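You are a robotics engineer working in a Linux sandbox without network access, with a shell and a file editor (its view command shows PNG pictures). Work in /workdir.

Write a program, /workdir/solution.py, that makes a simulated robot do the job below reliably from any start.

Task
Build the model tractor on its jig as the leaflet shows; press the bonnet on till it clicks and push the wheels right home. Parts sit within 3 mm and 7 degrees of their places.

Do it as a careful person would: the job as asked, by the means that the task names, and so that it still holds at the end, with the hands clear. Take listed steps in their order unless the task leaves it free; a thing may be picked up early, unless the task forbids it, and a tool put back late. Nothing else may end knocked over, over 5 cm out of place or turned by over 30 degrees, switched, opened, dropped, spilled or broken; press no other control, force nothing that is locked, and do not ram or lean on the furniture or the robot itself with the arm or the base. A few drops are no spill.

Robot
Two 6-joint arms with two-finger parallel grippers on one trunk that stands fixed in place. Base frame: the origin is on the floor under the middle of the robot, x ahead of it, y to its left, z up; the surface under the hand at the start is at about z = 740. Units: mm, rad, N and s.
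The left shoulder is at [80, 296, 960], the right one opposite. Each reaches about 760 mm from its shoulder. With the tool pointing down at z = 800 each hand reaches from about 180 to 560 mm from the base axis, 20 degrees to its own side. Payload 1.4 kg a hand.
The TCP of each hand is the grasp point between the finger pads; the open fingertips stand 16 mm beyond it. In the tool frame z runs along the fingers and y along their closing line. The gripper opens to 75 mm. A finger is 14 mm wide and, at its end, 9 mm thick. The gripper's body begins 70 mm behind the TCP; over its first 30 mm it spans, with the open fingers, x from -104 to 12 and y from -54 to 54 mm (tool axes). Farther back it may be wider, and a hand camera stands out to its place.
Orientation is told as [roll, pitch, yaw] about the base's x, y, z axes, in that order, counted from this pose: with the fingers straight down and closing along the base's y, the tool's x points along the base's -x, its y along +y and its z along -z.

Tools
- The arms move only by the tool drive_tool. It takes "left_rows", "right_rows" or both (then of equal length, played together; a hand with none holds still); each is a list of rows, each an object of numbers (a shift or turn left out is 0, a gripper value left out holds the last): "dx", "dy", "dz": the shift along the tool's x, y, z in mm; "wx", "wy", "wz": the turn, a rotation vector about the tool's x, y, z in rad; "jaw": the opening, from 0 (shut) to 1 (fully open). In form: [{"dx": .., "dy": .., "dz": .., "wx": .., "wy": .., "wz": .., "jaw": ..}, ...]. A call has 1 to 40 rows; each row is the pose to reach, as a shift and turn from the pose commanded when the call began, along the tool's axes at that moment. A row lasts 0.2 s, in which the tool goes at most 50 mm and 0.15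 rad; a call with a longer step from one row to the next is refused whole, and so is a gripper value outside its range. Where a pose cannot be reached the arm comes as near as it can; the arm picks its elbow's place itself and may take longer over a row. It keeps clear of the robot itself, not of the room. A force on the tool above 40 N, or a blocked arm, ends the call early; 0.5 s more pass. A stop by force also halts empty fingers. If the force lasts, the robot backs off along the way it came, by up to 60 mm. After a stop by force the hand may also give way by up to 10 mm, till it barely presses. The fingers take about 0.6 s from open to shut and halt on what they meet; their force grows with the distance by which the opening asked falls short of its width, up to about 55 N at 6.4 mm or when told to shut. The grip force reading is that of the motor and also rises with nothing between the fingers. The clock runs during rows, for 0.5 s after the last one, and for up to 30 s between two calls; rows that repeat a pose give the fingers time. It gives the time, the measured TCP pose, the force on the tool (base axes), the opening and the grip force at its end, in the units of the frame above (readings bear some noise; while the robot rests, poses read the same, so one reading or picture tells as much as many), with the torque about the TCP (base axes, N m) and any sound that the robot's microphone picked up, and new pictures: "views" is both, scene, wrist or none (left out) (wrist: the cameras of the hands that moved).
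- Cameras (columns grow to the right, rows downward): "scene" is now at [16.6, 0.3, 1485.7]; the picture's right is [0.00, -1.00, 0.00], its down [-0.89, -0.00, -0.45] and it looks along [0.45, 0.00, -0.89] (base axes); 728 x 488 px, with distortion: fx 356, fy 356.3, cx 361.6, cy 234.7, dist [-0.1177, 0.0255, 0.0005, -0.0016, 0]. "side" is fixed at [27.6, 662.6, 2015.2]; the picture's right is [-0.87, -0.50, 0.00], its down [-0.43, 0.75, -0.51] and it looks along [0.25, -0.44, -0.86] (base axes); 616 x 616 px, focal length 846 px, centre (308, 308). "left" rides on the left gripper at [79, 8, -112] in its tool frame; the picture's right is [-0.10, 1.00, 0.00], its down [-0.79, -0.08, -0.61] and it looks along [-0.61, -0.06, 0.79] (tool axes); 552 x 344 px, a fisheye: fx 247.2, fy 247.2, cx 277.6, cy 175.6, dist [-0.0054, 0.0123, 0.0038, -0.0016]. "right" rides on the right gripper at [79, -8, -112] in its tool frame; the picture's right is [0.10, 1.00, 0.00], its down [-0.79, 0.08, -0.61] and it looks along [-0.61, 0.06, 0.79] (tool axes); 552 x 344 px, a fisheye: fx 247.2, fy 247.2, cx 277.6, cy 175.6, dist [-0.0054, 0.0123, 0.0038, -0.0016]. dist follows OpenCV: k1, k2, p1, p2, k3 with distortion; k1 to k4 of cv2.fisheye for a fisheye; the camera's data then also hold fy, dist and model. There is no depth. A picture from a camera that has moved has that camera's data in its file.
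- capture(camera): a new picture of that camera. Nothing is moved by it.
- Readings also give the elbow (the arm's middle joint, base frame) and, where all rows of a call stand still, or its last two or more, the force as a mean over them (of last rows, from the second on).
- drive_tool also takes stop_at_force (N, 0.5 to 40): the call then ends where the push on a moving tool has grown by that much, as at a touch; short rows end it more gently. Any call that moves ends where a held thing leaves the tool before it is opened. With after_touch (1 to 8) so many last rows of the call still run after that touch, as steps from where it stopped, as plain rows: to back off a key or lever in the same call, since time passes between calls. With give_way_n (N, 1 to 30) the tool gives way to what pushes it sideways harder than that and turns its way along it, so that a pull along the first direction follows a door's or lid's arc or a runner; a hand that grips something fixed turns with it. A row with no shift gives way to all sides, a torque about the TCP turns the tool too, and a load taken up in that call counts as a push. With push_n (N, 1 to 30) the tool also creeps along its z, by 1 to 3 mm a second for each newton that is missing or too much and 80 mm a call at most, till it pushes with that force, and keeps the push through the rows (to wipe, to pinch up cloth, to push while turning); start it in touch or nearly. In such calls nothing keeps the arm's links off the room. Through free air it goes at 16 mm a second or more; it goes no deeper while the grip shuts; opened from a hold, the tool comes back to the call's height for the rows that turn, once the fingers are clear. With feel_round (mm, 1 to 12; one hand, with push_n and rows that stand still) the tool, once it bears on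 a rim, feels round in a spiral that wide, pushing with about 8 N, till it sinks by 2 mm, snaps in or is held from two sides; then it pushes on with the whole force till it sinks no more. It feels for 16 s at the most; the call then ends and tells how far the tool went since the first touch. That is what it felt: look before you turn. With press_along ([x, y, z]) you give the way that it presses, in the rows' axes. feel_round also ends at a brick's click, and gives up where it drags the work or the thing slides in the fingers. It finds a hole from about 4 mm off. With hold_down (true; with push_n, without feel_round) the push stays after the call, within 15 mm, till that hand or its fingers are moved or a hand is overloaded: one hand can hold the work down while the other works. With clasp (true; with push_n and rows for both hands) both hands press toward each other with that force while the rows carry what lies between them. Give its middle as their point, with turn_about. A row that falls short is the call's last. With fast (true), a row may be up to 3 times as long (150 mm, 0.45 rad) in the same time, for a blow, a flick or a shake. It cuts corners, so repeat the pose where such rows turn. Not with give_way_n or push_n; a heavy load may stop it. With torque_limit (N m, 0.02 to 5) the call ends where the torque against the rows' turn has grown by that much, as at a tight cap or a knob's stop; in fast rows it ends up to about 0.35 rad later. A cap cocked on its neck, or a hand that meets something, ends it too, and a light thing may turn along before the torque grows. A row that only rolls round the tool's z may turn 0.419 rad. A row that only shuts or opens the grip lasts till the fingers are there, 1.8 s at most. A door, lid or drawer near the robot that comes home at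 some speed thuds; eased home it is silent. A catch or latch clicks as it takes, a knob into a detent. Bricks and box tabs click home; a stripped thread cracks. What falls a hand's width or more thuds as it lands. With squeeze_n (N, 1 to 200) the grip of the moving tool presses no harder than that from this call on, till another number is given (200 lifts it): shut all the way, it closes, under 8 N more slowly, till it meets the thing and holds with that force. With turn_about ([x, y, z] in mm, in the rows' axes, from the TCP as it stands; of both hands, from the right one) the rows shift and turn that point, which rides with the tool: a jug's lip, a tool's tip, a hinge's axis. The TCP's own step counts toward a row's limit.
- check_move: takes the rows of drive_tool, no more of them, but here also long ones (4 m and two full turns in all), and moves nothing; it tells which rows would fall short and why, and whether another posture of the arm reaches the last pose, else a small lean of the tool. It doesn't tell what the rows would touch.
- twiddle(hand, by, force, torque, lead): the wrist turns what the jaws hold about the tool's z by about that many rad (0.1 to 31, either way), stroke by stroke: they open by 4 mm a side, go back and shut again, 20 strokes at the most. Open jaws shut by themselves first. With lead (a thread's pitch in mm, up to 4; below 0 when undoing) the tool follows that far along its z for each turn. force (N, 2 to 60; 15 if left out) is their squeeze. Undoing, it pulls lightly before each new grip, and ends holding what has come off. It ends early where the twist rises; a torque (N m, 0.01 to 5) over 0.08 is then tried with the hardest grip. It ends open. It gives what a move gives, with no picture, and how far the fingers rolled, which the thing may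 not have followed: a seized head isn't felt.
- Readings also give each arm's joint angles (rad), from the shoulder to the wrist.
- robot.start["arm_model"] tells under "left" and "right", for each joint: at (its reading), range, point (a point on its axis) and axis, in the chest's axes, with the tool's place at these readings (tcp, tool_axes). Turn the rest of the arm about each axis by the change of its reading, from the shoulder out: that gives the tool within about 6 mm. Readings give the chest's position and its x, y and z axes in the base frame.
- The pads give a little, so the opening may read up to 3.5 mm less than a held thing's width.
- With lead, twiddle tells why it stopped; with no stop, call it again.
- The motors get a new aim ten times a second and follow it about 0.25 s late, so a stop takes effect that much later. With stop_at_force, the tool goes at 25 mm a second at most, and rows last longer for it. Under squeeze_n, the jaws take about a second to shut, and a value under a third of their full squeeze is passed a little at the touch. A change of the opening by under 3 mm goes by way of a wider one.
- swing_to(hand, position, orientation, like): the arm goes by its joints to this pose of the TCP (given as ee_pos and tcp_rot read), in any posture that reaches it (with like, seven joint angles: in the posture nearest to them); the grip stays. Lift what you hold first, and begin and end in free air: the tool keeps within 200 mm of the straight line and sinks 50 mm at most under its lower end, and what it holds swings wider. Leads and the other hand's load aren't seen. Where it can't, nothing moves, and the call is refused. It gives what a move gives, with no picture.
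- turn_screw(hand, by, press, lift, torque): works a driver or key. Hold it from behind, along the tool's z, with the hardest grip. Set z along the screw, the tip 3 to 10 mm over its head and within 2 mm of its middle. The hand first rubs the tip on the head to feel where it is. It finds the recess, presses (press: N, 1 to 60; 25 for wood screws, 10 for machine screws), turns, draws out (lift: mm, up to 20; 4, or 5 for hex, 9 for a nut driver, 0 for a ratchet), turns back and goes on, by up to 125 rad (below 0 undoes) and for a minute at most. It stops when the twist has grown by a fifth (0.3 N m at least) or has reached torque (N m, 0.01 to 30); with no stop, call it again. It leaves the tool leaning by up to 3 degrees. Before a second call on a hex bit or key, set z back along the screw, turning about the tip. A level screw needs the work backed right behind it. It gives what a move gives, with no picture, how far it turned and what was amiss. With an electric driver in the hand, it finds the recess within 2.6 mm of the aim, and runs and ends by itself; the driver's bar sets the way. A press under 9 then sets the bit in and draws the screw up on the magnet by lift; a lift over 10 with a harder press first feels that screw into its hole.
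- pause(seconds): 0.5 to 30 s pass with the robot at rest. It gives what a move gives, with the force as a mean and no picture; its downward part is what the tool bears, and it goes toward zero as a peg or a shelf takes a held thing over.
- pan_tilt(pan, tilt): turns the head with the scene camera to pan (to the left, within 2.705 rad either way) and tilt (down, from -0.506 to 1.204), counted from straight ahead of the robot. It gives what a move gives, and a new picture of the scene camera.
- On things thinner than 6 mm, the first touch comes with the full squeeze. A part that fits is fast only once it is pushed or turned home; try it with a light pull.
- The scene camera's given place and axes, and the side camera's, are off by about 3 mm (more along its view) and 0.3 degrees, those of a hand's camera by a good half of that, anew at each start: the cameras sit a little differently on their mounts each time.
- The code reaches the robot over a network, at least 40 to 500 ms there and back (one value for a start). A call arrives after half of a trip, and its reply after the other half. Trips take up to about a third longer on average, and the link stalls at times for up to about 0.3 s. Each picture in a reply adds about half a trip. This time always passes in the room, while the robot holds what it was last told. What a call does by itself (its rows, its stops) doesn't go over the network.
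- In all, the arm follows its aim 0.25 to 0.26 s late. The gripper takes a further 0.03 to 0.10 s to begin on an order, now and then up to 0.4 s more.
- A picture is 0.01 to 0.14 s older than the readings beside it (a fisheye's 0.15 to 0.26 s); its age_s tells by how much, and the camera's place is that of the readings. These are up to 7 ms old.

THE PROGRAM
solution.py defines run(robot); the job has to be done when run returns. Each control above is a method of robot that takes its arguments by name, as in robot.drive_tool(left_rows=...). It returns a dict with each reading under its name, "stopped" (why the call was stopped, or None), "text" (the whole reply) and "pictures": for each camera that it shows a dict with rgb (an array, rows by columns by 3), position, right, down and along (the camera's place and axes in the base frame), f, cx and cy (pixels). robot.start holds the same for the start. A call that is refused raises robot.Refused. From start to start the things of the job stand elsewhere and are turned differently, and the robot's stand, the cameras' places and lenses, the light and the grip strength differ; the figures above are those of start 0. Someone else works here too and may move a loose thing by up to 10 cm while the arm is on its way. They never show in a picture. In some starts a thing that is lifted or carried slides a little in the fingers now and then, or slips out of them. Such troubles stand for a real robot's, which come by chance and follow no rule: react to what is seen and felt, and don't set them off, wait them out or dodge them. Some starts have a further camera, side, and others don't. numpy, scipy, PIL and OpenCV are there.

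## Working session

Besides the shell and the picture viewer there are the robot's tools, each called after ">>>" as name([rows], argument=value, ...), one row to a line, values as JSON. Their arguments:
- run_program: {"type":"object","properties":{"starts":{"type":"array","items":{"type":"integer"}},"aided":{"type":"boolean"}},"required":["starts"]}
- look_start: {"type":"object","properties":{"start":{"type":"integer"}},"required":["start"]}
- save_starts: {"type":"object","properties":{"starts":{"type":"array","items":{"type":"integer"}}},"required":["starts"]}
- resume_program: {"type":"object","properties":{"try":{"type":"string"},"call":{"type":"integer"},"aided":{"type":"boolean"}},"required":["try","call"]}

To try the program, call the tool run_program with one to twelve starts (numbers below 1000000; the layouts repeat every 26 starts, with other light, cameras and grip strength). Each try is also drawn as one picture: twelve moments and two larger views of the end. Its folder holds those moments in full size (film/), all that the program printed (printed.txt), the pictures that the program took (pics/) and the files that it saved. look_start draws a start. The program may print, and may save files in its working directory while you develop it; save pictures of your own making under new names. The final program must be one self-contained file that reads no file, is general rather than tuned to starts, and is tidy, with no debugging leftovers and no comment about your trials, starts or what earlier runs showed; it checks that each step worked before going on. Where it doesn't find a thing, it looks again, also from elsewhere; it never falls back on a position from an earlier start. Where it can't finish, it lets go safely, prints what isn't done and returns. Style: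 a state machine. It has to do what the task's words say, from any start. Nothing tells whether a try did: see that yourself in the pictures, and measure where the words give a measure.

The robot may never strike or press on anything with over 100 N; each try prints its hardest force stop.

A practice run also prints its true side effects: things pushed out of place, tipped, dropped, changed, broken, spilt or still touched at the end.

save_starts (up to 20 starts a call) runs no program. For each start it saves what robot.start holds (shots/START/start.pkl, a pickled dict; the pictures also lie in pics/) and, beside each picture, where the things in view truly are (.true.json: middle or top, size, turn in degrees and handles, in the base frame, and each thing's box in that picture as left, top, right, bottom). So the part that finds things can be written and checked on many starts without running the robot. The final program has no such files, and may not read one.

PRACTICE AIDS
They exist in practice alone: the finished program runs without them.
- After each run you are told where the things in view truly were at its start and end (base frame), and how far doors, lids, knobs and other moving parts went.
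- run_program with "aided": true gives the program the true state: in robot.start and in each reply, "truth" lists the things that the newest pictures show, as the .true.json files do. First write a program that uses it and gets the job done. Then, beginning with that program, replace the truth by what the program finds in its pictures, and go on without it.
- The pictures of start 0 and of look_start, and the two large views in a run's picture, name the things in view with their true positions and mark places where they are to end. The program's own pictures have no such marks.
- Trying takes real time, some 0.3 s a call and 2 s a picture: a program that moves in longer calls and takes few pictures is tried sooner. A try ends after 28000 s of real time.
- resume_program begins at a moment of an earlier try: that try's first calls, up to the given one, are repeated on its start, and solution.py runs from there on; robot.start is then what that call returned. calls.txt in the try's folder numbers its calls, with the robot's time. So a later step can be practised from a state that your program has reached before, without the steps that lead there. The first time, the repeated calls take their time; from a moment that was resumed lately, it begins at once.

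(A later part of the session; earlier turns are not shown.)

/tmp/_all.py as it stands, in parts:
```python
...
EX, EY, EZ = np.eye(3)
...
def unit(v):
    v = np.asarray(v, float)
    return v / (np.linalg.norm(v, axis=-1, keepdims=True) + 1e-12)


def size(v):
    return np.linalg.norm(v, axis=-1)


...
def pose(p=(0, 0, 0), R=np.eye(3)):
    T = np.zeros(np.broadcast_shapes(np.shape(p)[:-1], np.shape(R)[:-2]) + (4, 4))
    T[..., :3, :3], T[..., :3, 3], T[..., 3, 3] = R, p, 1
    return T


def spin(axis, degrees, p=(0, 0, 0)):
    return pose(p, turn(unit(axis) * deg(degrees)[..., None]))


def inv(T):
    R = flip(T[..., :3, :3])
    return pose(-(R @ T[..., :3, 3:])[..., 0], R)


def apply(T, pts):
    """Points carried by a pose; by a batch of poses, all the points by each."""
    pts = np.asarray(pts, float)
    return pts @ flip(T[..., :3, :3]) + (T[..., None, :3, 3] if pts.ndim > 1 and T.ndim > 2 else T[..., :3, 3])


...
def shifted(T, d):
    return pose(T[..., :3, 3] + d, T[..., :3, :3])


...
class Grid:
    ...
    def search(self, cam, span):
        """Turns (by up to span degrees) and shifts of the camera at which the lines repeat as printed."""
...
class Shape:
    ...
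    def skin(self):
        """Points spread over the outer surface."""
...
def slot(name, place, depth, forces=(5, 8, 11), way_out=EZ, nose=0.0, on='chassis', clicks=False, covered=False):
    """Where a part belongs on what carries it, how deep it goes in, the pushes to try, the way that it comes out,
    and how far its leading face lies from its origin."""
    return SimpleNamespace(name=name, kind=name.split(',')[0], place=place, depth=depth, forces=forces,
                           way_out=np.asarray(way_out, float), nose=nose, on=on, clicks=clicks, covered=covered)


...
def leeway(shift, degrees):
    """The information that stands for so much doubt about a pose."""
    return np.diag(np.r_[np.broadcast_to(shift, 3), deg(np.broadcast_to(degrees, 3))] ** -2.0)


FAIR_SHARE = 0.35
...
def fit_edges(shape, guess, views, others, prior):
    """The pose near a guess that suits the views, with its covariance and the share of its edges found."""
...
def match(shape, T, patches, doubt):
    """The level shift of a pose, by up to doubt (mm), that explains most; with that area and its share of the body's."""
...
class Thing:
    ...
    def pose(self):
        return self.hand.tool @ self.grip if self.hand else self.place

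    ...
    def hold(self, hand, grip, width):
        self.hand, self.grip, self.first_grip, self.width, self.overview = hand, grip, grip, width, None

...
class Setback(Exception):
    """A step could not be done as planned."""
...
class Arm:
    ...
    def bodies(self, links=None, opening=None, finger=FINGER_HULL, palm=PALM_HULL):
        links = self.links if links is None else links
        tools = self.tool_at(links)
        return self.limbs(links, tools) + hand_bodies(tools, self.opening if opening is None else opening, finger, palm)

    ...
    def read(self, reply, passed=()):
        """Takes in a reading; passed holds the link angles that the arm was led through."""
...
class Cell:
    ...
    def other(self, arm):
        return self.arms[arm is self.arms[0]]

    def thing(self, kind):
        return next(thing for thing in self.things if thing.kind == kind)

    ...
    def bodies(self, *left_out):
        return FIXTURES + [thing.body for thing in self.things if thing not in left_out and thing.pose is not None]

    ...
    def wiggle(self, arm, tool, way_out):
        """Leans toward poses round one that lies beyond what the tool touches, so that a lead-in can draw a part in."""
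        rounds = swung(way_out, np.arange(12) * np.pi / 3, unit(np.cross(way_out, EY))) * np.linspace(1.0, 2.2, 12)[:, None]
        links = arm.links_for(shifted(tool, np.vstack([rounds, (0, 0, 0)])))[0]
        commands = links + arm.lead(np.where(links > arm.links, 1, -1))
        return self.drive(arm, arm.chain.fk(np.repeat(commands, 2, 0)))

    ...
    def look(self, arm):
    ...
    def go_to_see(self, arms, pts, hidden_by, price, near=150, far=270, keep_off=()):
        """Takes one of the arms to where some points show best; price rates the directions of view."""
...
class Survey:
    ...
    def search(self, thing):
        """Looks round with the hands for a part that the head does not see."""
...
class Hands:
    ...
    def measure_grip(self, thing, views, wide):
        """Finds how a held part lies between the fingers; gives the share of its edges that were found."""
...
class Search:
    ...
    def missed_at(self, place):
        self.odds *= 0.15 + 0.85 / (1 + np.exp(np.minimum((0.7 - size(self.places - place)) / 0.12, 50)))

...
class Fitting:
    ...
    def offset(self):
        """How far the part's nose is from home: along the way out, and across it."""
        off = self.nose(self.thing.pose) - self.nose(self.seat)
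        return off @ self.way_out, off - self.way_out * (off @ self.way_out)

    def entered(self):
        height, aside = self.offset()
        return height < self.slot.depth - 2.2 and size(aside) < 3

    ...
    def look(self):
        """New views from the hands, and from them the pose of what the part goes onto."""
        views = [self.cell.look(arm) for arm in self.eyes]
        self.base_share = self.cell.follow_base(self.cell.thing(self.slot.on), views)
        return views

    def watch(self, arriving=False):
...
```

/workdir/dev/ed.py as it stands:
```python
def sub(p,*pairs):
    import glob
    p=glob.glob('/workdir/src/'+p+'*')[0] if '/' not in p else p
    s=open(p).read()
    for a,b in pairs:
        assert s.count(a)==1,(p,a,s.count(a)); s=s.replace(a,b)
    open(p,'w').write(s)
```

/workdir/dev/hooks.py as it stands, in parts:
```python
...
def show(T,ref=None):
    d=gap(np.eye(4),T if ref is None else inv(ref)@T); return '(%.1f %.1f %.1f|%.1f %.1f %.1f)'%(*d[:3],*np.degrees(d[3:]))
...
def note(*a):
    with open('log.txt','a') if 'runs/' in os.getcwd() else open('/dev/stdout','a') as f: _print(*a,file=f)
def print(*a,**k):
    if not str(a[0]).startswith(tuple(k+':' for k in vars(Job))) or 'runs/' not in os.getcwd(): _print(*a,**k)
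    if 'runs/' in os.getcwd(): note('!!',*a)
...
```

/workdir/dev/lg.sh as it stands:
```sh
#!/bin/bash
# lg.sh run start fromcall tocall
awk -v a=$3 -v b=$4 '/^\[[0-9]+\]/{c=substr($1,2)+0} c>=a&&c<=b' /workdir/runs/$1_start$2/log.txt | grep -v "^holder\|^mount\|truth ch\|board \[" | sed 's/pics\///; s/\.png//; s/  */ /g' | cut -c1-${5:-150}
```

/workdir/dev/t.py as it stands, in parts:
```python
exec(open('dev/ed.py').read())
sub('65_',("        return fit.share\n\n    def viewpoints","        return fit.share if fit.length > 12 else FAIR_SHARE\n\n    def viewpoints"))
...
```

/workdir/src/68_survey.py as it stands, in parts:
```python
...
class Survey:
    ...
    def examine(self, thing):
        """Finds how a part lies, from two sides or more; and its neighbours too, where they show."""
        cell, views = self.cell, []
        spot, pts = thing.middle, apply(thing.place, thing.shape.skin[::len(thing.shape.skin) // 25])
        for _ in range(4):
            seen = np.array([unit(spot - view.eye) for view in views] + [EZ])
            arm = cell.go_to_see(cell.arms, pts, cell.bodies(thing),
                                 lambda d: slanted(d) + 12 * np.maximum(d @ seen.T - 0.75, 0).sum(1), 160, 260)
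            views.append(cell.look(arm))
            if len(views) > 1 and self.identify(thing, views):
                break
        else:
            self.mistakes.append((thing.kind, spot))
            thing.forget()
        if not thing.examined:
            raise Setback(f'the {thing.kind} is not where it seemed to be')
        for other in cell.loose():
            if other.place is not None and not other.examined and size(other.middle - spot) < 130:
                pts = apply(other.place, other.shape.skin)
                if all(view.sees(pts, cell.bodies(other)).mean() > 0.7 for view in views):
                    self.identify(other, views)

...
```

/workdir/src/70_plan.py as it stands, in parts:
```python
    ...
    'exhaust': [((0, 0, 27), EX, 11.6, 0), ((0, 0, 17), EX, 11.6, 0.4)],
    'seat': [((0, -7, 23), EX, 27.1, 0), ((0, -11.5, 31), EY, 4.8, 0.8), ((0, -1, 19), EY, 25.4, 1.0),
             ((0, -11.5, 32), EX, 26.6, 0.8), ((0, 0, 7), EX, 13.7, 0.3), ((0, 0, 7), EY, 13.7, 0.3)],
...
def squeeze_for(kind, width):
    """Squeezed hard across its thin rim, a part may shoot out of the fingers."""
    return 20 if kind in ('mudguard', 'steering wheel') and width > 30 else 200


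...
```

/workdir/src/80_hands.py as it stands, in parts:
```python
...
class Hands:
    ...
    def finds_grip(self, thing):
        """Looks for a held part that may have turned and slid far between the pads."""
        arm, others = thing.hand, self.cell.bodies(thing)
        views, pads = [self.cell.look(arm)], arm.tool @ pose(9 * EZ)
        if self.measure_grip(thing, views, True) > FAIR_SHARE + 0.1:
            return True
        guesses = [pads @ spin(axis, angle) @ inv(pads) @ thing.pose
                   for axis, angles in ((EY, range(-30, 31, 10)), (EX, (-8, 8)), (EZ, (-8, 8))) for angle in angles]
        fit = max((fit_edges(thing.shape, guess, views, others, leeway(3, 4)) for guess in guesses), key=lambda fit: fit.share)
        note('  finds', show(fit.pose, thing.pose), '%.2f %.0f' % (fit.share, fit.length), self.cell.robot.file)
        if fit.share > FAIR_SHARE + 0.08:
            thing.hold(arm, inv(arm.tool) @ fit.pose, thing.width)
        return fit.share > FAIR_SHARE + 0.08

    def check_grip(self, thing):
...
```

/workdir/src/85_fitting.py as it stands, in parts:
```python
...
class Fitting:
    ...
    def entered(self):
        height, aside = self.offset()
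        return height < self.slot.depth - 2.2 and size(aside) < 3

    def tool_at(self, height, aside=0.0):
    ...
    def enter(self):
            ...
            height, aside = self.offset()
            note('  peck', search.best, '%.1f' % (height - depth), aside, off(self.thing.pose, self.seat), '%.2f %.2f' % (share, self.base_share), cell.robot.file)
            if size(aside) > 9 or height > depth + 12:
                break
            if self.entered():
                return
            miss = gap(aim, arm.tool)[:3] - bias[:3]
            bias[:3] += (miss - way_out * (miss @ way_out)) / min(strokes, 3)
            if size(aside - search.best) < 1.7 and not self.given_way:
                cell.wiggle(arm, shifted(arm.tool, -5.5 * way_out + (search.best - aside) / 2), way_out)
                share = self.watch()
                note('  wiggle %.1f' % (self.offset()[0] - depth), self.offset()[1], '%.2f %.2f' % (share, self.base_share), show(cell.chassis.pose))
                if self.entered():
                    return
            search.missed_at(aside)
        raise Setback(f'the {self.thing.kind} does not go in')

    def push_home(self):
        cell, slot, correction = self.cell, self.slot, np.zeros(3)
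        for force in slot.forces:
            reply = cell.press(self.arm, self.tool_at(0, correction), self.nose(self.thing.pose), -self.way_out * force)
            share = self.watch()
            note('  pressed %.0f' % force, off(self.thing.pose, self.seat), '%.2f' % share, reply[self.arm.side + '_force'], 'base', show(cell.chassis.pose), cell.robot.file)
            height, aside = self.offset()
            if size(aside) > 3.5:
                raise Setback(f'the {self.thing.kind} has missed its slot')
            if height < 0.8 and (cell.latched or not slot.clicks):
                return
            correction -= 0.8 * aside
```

View /workdir/v/a.png

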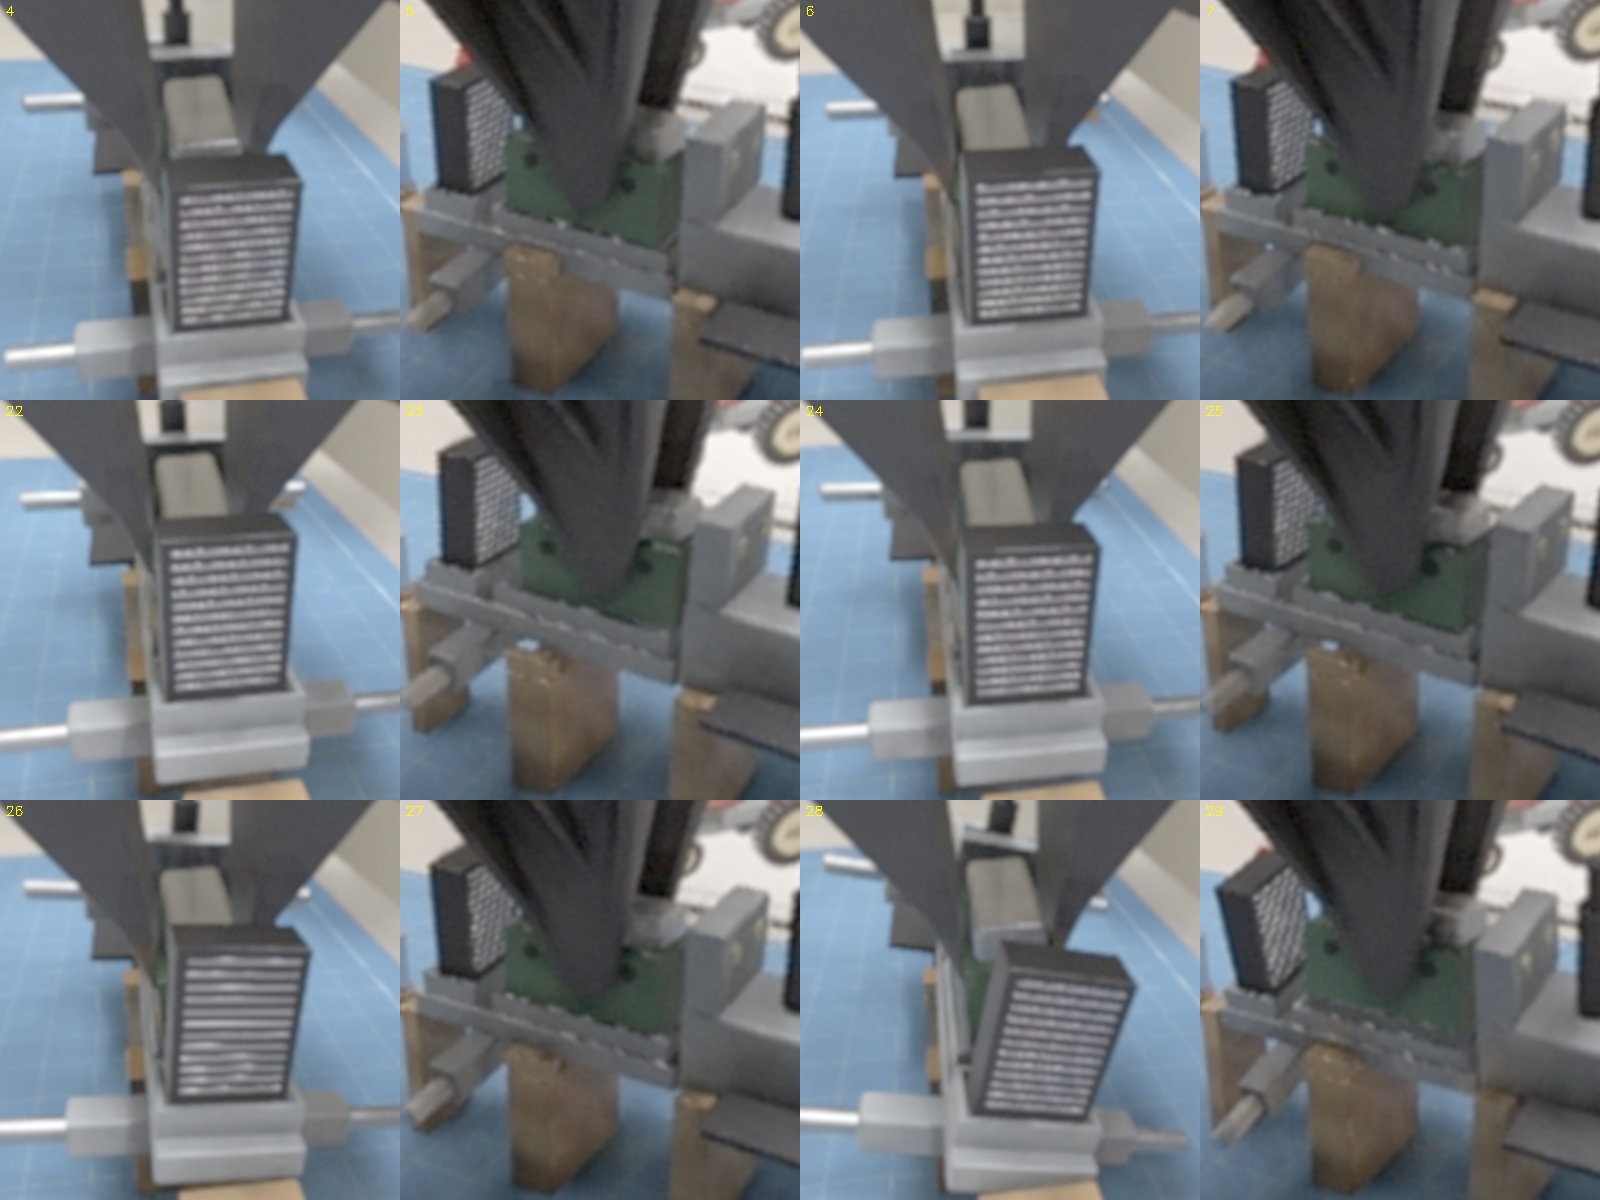

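```bash
cd /workdir; grep -h -A8 "of 25.4" runs/0[23]*/log.txt | grep "of 25.4\|!!\|grip" | cut -c1-110 | head -30; echo; grep -H "finds" runs/03*/log.txt | cut -c6-110; python3 - <<'EOF'
import glob,re
for d in sorted(glob.glob('/workdir/runs/03[02]_start*')):
    T=open(d+'/log.txt').read()
    for m in re.finditer(r'\[(\d+)\] enter (.*)\n((?:[^\[].*\n)+)',T):
        s=[]
        for l in m[3].split('\n'):
            a=re.match(r'  peck \[.*?\] (\S+) \[(.*?)\]',l); b=re.match(r'  wiggle (\S+) \[(.*?)\]',l)
            x=a or b
            if x: v=[float(t) for t in x[2].split()]; v=v[1:] if 'wheel,' in m[2] else v[:2]; s.append(('p' if a else 'w')+x[1]+'(%.1f %.1f)'%tuple(v))
        if len(s)>2 or (len(s)==2 and s[1][0]=='p'): print(d[-10:].split('/')[-1].replace('start',''),m[1],m[2],*s[:10])
EOF
```

```text
  width 25.9 of 25.4 (-2.2 -2.3 0.4|0.4 -0.2 0.2)
  grip (1.4 -0.1 0.3|-0.1 -2.5 -0.0) [53.8 54.1 54.1] 122 pics/201_left.png
  grip (-0.3 0.1 -0.2|-0.1 0.4 -0.0) [51.9 51.5 52.6] 180 pics/206_right.png
  width 25.7 of 25.4 (-1.5 -1.7 2.0|0.4 -0.1 -0.3)
  grip (3.5 -0.1 -1.2|-0.1 -2.9 -0.0) [45.5 45.8 46.4] 117 pics/273_left.png
  grip (-1.0 -0.0 0.3|-0.1 0.6 0.0) [49.9 49.5 48.8] 193 pics/280_right.png
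  width 25.8 of 25.4 (-0.8 -1.1 0.2|0.3 0.0 -0.3)
  grip (2.7 0.3 1.1|-0.1 -3.2 0.1) [64.4 64.8 22.3] 112 pics/310_right.png
  grip (-0.2 -0.2 -0.0|-0.1 0.4 0.0) [52.9 53.6 54.2] 190 pics/317_left.png
  width 25.7 of 25.4 (0.8 -1.2 0.6|0.3 0.2 -0.0)
  grip (1.3 0.0 0.2|-0.2 -1.3 0.0) [45.6 46.1 14.5 45.6] 126 pics/290_left.png
  grip (0.4 -0.1 -0.3|-0.1 0.1 -0.0) [47.4 47.1 48.4 47.1] 161 pics/296_right.png
  width 25.8 of 25.4 (-0.1 0.1 1.1|-0.4 0.1 0.1)
  grip (0.7 -0.0 -0.1|-0.2 -2.1 -0.0) [50.1 49.5 21.8 50.1] 122 pics/281_left.png
  grip (-0.1 -0.1 -0.2|-0.1 0.6 -0.2) [53.4 53.2 53.4 52.5] 178 pics/288_right.png
  width 25.9 of 25.4 (-0.4 -2.6 0.4|0.7 -0.3 0.1)
  grip (2.1 -0.1 1.7|-0.3 -2.5 0.1) [53.3 21.7 19.7 53.3] 119 pics/310_left.png
  grip (0.9 -0.2 -0.5|-0.1 0.0 -0.0) [48.3 48.  47.8 47.4] 163 pics/316_right.png
  width 25.4 of 25.4 (-0.3 -1.6 1.6|0.1 0.1 0.0)
  grip (0.8 -1.2 1.4|-0.2 -2.6 -0.0) [47.2 46.2 16.9 47.2] 110 pics/299_left.png
  grip (-0.2 1.8 -5.0|0.2 2.9 0.0) [29.3 30.2 28.6 32.8] 156 pics/306_right.png
!! insert: the seat is not in the hand as it should be
  grip (-0.2 2.1 -2.1|0.1 2.6 0.0) [17.2 19.2 20.5 22. ] 107 pics/307_left.png
  width 25.6 of 25.4 (-1.3 -2.3 0.1|0.3 -0.2 -0.3)
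  grip (1.4 0.1 0.4|-0.5 -0.7 0.3) [65.4 65.2 24.  65.4] 107 pics/298_right.png
  grip (1.2 -0.2 -0.5|-0.2 -1.4 -0.2) [55.7 56.9 56.8 55.5] 184 pics/305_left.png

032_start18/log.txt:  finds (-1.7 -6.6 -0.1|-17.2 -5.1 -4.3) 0.34 104 pics/307_left.png
032_start18/log.txt:  finds (-0.7 -1.5 -2.3|-16.5 1.0 1.2) 0.34 106 pics/316_left.png
032_start18/log.txt:  finds (0.0 -5.0 -1.6|-22.8 -1.3 4.2) 0.49 110 pics/324_left.png
032_start23/log.txt:  finds (-1.4 1.9 0.3|17.7 8.6 0.6) 0.55 168 pics/360_left.png
032_start24/log.txt:  finds (-1.2 9.0 -3.6|0.0 -11.2 -27.8) 0.00 0 pics/513_right.png
032_start3/log.txt:  finds (0.8 -2.4 -1.1|-0.4 -3.0 2.9) 0.52 54 pics/139_left.png
032_start3/log.txt:  finds (1.3 0.2 -0.3|0.1 -5.5 -0.9) 0.35 57 pics/892_left.png
032_start3/log.txt:  finds (1.2 -0.1 -0.7|-10.0 0.8 -1.4) 0.28 95 pics/1150_left.png
030_1 495 front wheel, right p0.8(1.6 0.8) p-2.6(-0.2 -0.1)
030_1 660 rear wheel, left p-0.4(0.4 -0.2) w-0.3(0.5 -0.0) p-3.8(-0.4 0.5)
30_10 491 mudguard, right p-1.7(0.3 -2.1) p-3.2(0.8 0.5)
30_10 669 front wheel, left p1.0(-2.0 -0.2) p-2.7(0.4 -0.4)
30_10 777 rear wheel, left p0.5(0.4 -0.1) w1.7(-2.3 -3.8) p0.3(0.1 0.0) w1.7(-1.8 -4.2) p-0.2(-0.1 0.4) w1.4(-2.4 -3.4) p0.8(-0.1 -0.8) w1.9(-2.4 -4.9) p0.1(-0.3 -0.1) w1.7(-2.8 -3.8)
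30_18 220 exhaust p1.0(2.6 1.2) p0.9(-1.3 -0.7) w1.0(2.9 -1.5) p-6.7(0.4 0.2)
30_18 332 steering wheel p1.6(1.1 -4.8) p-3.0(-0.2 0.8)
30_19 108 engine p10.4(0.6 -1.8) p-2.3(-0.1 0.2)
030_3 267 seat p0.8(-1.4 2.0) p-4.5(0.2 -0.6)
030_3 319 steering wheel p1.3(-1.7 0.6) p-3.5(0.2 0.3)
030_6 196 exhaust p1.3(-2.0 1.2) p1.2(-1.9 -0.2) p1.3(-1.2 -1.3) p0.4(-0.3 -0.3) w-8.7(-0.3 0.4)
030_6 512 mudguard, left p-0.8(-0.4 2.5) p-1.5(-1.6 -0.1) w-9.5(-0.7 -0.3)
030_6 776 rear wheel, left p1.0(1.9 0.9) p-3.3(-0.1 -0.5)
32_10 234 exhaust p1.0(-1.4 1.3) p-3.4(0.6 0.4)
32_18 154 bonnet p-0.4(0.9 -0.8) w-1.1(2.4 -3.4) p-5.9(0.2 1.5)
32_18 461 mudguard, right p4.2(3.0 1.6) p3.3(2.5 1.9) p-3.8(-0.3 -0.4)
32_18 544 mudguard, left p-0.3(-0.2 -0.7) w0.6(5.2 -3.3) p1.2(4.7 -0.9) p-1.8(0.7 -0.3) w-8.4(0.8 -0.1)
32_18 764 rear wheel, left p1.3(0.5 -1.1) w1.2(-0.5 -2.6) p-0.1(0.4 0.5) w-2.1(-0.4 0.7) p-2.6(-0.4 0.6)
32_19 60 radiator p-0.4(-1.1 2.1) p-4.3(0.2 -1.1)
32_19 108 engine p10.1(-1.8 -1.1) p9.9(0.9 -0.5) w9.6(1.3 -0.8) p-3.4(-0.1 0.7)
32_19 218 exhaust p1.3(-1.8 3.4) p-5.9(-0.2 0.1)
32_19 600 front wheel, left p1.0(0.8 -4.0) p-1.6(0.1 0.1) w-7.8(-0.4 -0.5)
32_23 216 exhaust p1.0(-3.4 0.0) p-2.3(-0.0 0.2)
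32_23 802 rear wheel, left p1.2(0.2 -0.0) w1.6(2.7 -1.2) p0.9(0.4 0.4) w1.3(0.6 -1.8) p1.4(0.5 -2.3) p0.7(-0.4 -0.2) w1.7(2.8 -1.8) p-2.1(-0.8 1.4) w-8.0(-0.0 1.1)
32_24 162 bonnet p-0.8(-1.8 -2.4) p-1.7(-0.0 1.3) w-13.9(-0.5 0.0)
32_24 212 exhaust p1.2(-1.0 3.8) p-2.9(0.4 -0.3)
32_24 292 seat p1.5(2.5 -0.5) p2.5(1.6 -1.1) p0.8(1.0 0.1) w-7.4(0.5 0.2)
32_24 348 steering wheel p1.5(0.1 -2.5) p-3.1(-0.0 0.4)
32_24 519 mudguard, left p0.1(-0.6 -2.8) p-2.6(0.1 -0.3)
032_3 125 engine p0.8(-0.5 0.3) w-0.8(1.1 0.8) p0.8(-0.3 0.2) w-1.0(1.0 0.9) p1.4(0.6 -0.1) w-0.3(0.6 0.8) p1.8(0.2 -0.7) w0.0(0.3 0.5) p0.9(-0.1 0.9) w-0.6(0.7 0.8)
032_6 172 bonnet p-0.6(1.1 0.2) w-10.0(-0.3 3.4) p-0.4(-2.1 0.2) p-1.9(-0.6 -0.2) p-0.5(-0.4 0.8) w-6.9(0.6 1.6)
032_6 251 exhaust p0.6(-2.0 0.3) p0.5(-0.8 0.2) w-8.7(0.5 0.9)
032_6 533 mudguard, left p-0.1(0.6 0.1) w1.4(6.8 -6.1) p-1.8(-0.3 -0.4) w-7.9(0.9 2.1)
```

```bash
cd /workdir; bash dev/lg.sh 032 19 85 135 150; echo; bash dev/lg.sh 032 23 300 345 150; echo;  bash dev/lg.sh 032 24 445 480 150; grep -h -B5 "examine: the" runs/032_start{10,18,23}/log.txt | cut -c1-130
```

```text
[87] examine engine
 identify engine engine q0.50 e0.65 (-121.0 238.9 0.3|-0.2 0.1 69.3)
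 plan 0.5 take/left insert/left
[93] take engine
 refit (0.1 0.0 0.1|-0.1 -0.2 -0.1) 0.65 116 116_left
 reach [-0.4 -0.4 0.2] [-0.3 -0.2 0.2]
 width 20.6 of 21.8 (0.2 0.7 0.8|-0.3 0.3 0.2)
 grip (-0.0 0.4 0.7|1.3 0.1 0.1) [54.2 52.4 42.8 54.2] 96 123_left
 plan 0.3 insert/left
[102] insert engine
 grip (-0.1 -0.6 -0.3|-2.1 -0.1 -0.1) [55.9 56. 55.9 56.3] 173 130_right
[108] enter engine
 hover [-0.2 0.5 11.7|-0.1 -0.3 -0.1] 0.57 bias [-0.3 0.5 2.2] [-0.2 -0.3 0. ] base 0.64 (0.1 0.3 0.1|0.1 -0.0 -0.5) 2
 peck [ 0. 0. -0.] 10.1 [-1.8 -1.1 -0. ] [-1.9 -1.1 15.0|0.0 0.2 -0.3] 0.54 0.64 139_right
 peck [ 0. 0. -0.] 9.9 [ 0.9 -0.5 0. ] [0.9 -0.5 14.8|-0.3 -0.1 -0.3] 0.55 0.63 143_right
 wiggle 9.6 [ 1.3 -0.8 -0. ] 0.53 0.63 (0.0 0.3 0.1|0.0 -0.0 -0.5)
 peck [-0.1 0. -0. ] -3.4 [-0.1 0.7 0. ] [-0.1 0.7 1.5|0.4 -0.0 -0.0] 0.52 0.63 152_right
[128] push_home engine
 pressed 5 [-0.1 0.6 1.2|-0.1 -0.3 0.0] 0.52 [5.6, -5.5, 5.2] base (0.2 0.1 0.1|0.1 0.0 -0.4) 156_right
 pressed 8 [-0.2 0.5 1.2|0.0 0.0 0.1] 0.52 [-6.5, 5.1, 6.7] base (0.2 0.1 0.1|0.1 -0.0 -0.4) 160_right
 pressed 11 [-0.1 0.5 1.2|0.2 0.1 0.0] 0.50 [-4.6, 3.7, 12.0] base (0.1 0.1 0.1|0.0 -0.0 -0.4) 165_right

[304] insert steering wheel
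 grip (-0.3 1.4 1.0|0.0 0.0 0.0) [50.4 50.5 43.9 50.6] 279 349_right
[310] enter steering wheel
 hover [1.7 -0.2 16.5|0.1 0.1 0.3] 0.53 bias [ 2. -0.2 0.4] [ 0.1 -0. 0.2] base 0.59 (-0.1 0.6 0.0|-0.0 -0.1 0.1) 2
 grip (-0.5 2.1 -2.5|0.7 0.1 0.0) [32. 32.2 30.5 30.4] 291 357_right
!! enter: the steering wheel is not in the hand as it should be
[318] recover steering wheel
 grip (0.1 -0.6 -0.1|1.2 0.2 -0.0) [28.4 22.7 20.1 28.1] 213 360_left
 finds (-1.4 1.9 0.3|17.7 8.6 0.6) 0.55 168 360_left
 plan 1.3 insert/left
[326] insert steering wheel
 grip (0.1 0.3 0.2|-0.1 -0.1 -0.0) [62.3 62.4 34.6 62.3] 233 372_right
[332] enter steering wheel
 hover [-0.8 -0.8 20.0|-0.1 -0.0 0.2] 0.61 bias [-0.9 -1. 3.7] [ 0. -0.1 0.1] base 0.63 (-0.1 0.5 -0.1|-0.0 -0.1 0.0) 2
 peck [-0. 0. 0.] 0.3 [ 0.1 -0.6 -0. ] [0.1 -0.6 11.6|0.4 0.1 -0.4] 0.63 0.62 380_right
 wiggle -7.4 [-0.2 -0.1 0. ] 0.52 0.65 (0.6 -0.2 -0.0|0.0 0.1 -0.0)
[344] push_home steering wheel
 pressed 5 [-0.2 0.3 0.7|1.0 1.5 0.7] 0.60 [2.8, -6.1, 2.8] base (0.5 -0.0 0.0|-0.0 0.0 -0.1) 389_right

[452] take mudguard, left
 refit (-0.2 0.1 0.2|0.1 0.1 0.2) 0.66 85 503_right
 reach [-1.3 -0.4 -1.4] [-0.1 0.4 -0. ]
 width 2.1 of 3.0 (-6.0 -1.2 -2.4|0.9 -0.8 -0.1)
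 grip (0.7 1.2 -0.2|-0.1 0.3 0.8) [9.1 7.1 5.1 9.1] 14 510_right
!! take: the mudguard is not in the hand as it should be
[463] recover mudguard, left
 grip (0.0 0.0 0.0|-0.0 0.0 0.0) [0. 0. 0. 0.] 0 513_right
 finds (-1.2 9.0 -3.6|0.0 -11.2 -27.8) 0.00 0 513_right
[469] put_down mudguard, left
 grip (3.2 3.2 -0.7|-0.1 0.5 0.9) [62.7 12.9 11.7 62.7] 136 519_right
 down (2.7 0.1 -0.7|0.0 0.6 -0.2)
 leaves 26.0 0.0 [ 2.9 8.2 12.4 13.2 14.9 18.2 22. 22. ]
 identify mudguard mudguard q0.94 e0.70 (-67.1 183.0 2.0|0.6 -89.6 0.6)
  board [-0.2  0.1] 0.02
[261] examine seat
  identify seat seat q-0.97 e0.02 (33.8 265.7 6.3|42.3 56.6 -64.6)
  identify seat seat q-0.95 e0.02 (27.4 224.1 6.3|18.7 64.5 -28.7)
  identify seat seat q-0.96 e0.02 (49.5 202.6 13.8|-89.0 55.1 87.7)
!! examine: the seat is not where it seemed to be
--
   truth chassis [520.0, 50.0, 816.0] -90.0 0
[180] choose exhaust
  board [-0.   0.1] -0.02
[185] examine exhaust
  identify exhaust steering wheel q0.83 e0.78 (45.2 277.0 0.1|0.1 -0.2 53.7)
!! examine: the exhaust is not where it seemed to be
--
    (set_up: cpu 8 real 87)
[37] choose radiator
  board [-0. -0.] 0.01
[38] examine radiator
  identify radiator steering wheel q0.88 e0.57 (16.5 331.3 -9.8|-0.1 -0.3 93.1)
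!! examine: the radiator is not where it seemed to be
```

```bash
cd /workdir; grep -H "!!.*steering wheel" runs/0[23]*/log.txt | grep -v "not done\|SKIP\|examine" | cut -c6-140 | head -20; echo; for r in 02 030 032; do for w in 33.8 63.8; do echo $r $w $(cat runs/$r*/log.txt | grep -c "of $w"); done; done; grep -H "has left\|left the tool" runs/03*/log.txt | cut -c6-150
```

```text
026_start1/log.txt:!! take: the steering wheel is not where it was
026_start1/log.txt:!! check: the steering wheel is not in its slot
026_start1/log.txt:!! make_room: no grasp takes the steering wheel to its place
026_start1/log.txt:!! make_room: no grasp takes the steering wheel to its place
026_start1/log.txt:!! make_room: no grasp takes the steering wheel to its place
030_start19/log.txt:!! take: the steering wheel is not where it was
032_start23/log.txt:!! enter: the steering wheel is not in the hand as it should be

02 33.8 8
02 63.8 21
030 33.8 6
030 63.8 16
032 33.8 7
032 63.8 16
030_start10/log.txt:   >> 386 stopped in row 6 (right hand): the held thing left the tool; the commanded pose is now the measured one
030_start10/log.txt:!! the mudguard has left the right hand
030_start10/log.txt:!! enter: the right hand was stopped in row 6 (right hand): the held thing left the tool; the commanded pose is now the measu
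030_start18/log.txt:   >> 455 heard: thud | stopped in row 24 (left hand): the held thing left the tool; the commanded pose is now the measured o
030_start18/log.txt:!! the mudguard has left the left hand
030_start18/log.txt:!! put_down: the left hand was stopped in row 24 (left hand): the held thing left the tool; the commanded pose is now the mea
030_start19/log.txt:   >> 420 heard: thud, thud | stopped in row 14 (right hand): the held thing left the tool; the commanded pose is now the mea
030_start19/log.txt:!! the mudguard has left the right hand
030_start19/log.txt:!! insert: the right hand was stopped in row 14 (right hand): the held thing left the tool; the commanded pose is now the mea
030_start19/log.txt:   >> 522 heard: thud | stopped in row 26 (right hand): the held thing left the tool; the commanded pose is now the measured 
030_start19/log.txt:!! the mudguard has left the right hand
030_start19/log.txt:!! insert: the right hand was stopped in row 26 (right hand): the held thing left the tool; the commanded pose is now the mea
```

```bash
cd /workdir; cat > /tmp/e1.py <<'EOF'
exec(open('dev/ed.py').read())
sub('70_',
('''    """Squeezed hard across its thin rim, a part may shoot out of the fingers."""
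    return 20 if kind in ('mudguard', 'steering wheel') and width > 30 else 200''',
'''    """Squeezed hard between two thin edges, a part may roll out of the fingers."""
    return 20 if (kind, width) in (('mudguard', 63.8), ('seat', 25.4)) else 200'''),
('EY, 25.4, 1.0)','EY, 25.4, 1.5)'))
sub('80_',
('''        """Looks for a held part that may have turned and slid far between the pads."""
        arm, others = thing.hand, self.cell.bodies(thing)
        views, pads = [self.cell.look(arm)], arm.tool @ pose(9 * EZ)
        if self.measure_grip(thing, views, True) > FAIR_SHARE + 0.1:
            return True
        guesses = [pads @ spin(axis, angle) @ inv(pads) @ thing.pose
                   for axis, angles in ((EY, range(-30, 31, 10)), (EX, (-8, 8)), (EZ, (-8, 8))) for angle in angles]
        fit = max((fit_edges(thing.shape, guess, views, others, leeway(3, 4)) for guess in guesses), key=lambda fit: fit.share)
        note('  finds', show(fit.pose, thing.pose), '%.2f %.0f' % (fit.share, fit.length), self.cell.robot.file)
        if fit.share > FAIR_SHARE + 0.08:
            thing.hold(arm, inv(arm.tool) @ fit.pose, thing.width)
        return fit.share > FAIR_SHARE + 0.08
''','''        """Looks, with both hands, for a held part that may have turned and slid far between the pads."""
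        cell, arm, others = self.cell, thing.hand, self.cell.bodies(thing)
        views, pts = [cell.look(arm)], apply(thing.pose, thing.shape.few_points)
        own = unit(thing.middle - views[0].eye)
        with suppress(Setback):
            views.append(cell.look(cell.go_to_see([cell.other(arm)], pts, others, lambda d: 2 * np.abs(d @ own), 150, 330)))
        share = self.measure_grip(thing, views, True)
        if share > FAIR_SHARE + 0.15:
            return True
        pads = arm.tool @ pose(9 * EZ)
        guesses = [pads @ spin(EY, turn) @ spin(axis, roll) @ inv(pads) @ thing.pose for turn in range(-30, 31, 10)
                   for axis, roll in ((EX, 0), (EX, -12), (EX, 12), (EZ, -12), (EZ, 12)) if abs(turn) < 15 or not roll]
        fit = max((fit_edges(thing.shape, guess, views, others, leeway(3, 4)) for guess in guesses), key=lambda fit: fit.share)
        note('  finds', show(fit.pose, thing.pose), '%.2f %.0f %d' % (fit.share, fit.length, len(views)), self.cell.robot.file)
        if fit.share > max(share + 0.15, FAIR_SHARE + 0.08) and fit.length > 25:
            thing.hold(arm, inv(arm.tool) @ fit.pose, thing.width)
            return True
        return share > FAIR_SHARE
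'''))
sub('68_',('apply(thing.place, thing.shape.skin[::len(thing.shape.skin) // 25])','apply(thing.place, thing.shape.few_points)'))
sub('85_',
('''        return height < self.slot.depth - 2.2 and size(aside) < 3
''','''        return height < self.slot.depth - 2.2 and size(aside) < (3 if height > self.slot.depth - 6 else 4.5)
'''),
('''            if size(aside - search.best) < 1.7 and not self.given_way:
                cell.wiggle(arm, shifted(arm.tool, -5.5 * way_out + (search.best - aside) / 2), way_out)
                share = self.watch()
                note('  wiggle %.1f' % (self.offset()[0] - depth), self.offset()[1], '%.2f %.2f' % (share, self.base_share), show(cell.chassis.pose))
                if self.entered():
                    return
            search.missed_at(aside)
        raise Setback(f'the {self.thing.kind} does not go in')
''','''            if size(aside - search.best) < 1.7 and not self.given_way and self.wiggles_in((search.best - aside) / 2):
                return
            search.missed_at(aside)
        raise Setback(f'the {self.thing.kind} does not go in')

    def wiggles_in(self, toward):
        """Wiggles the part on the mouth of its slot, for as long as it sinks."""
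        for _ in range(3):
            height = self.offset()[0]
            self.cell.wiggle(self.arm, shifted(self.arm.tool, toward - 5.5 * self.way_out), self.way_out)
            share = self.watch()
            note('  wiggle %.1f' % (self.offset()[0] - self.slot.depth), self.offset()[1], '%.2f %.2f' % (share, self.base_share), show(self.cell.chassis.pose))
            if self.entered() or self.given_way or self.offset()[0] > height - 0.8 or size(self.offset()[1]) > 3:
                break
            toward = 0
        return self.entered()
'''),
('if size(aside) > 3.5:','if size(aside) > 5:'))
EOF
python3 /tmp/e1.py; grep -n "sparse_skin" -B3 -A6 src/40_*
```

```text
137-        return pts[self.depths(pts).min(1) > -0.5]
138-
139-    @cached_property
140:    def sparse_skin(self):
141-        return np.vstack([self.corners, self.skin[np.unique(np.round(self.skin / 40), axis=0, return_index=True)[1]]])
142-
143-    @cached_property
144-    def field(self):
145-        step = max(1.0, self.radius / 60)
146-        origin = self.lo - FIELD_RANGE
```

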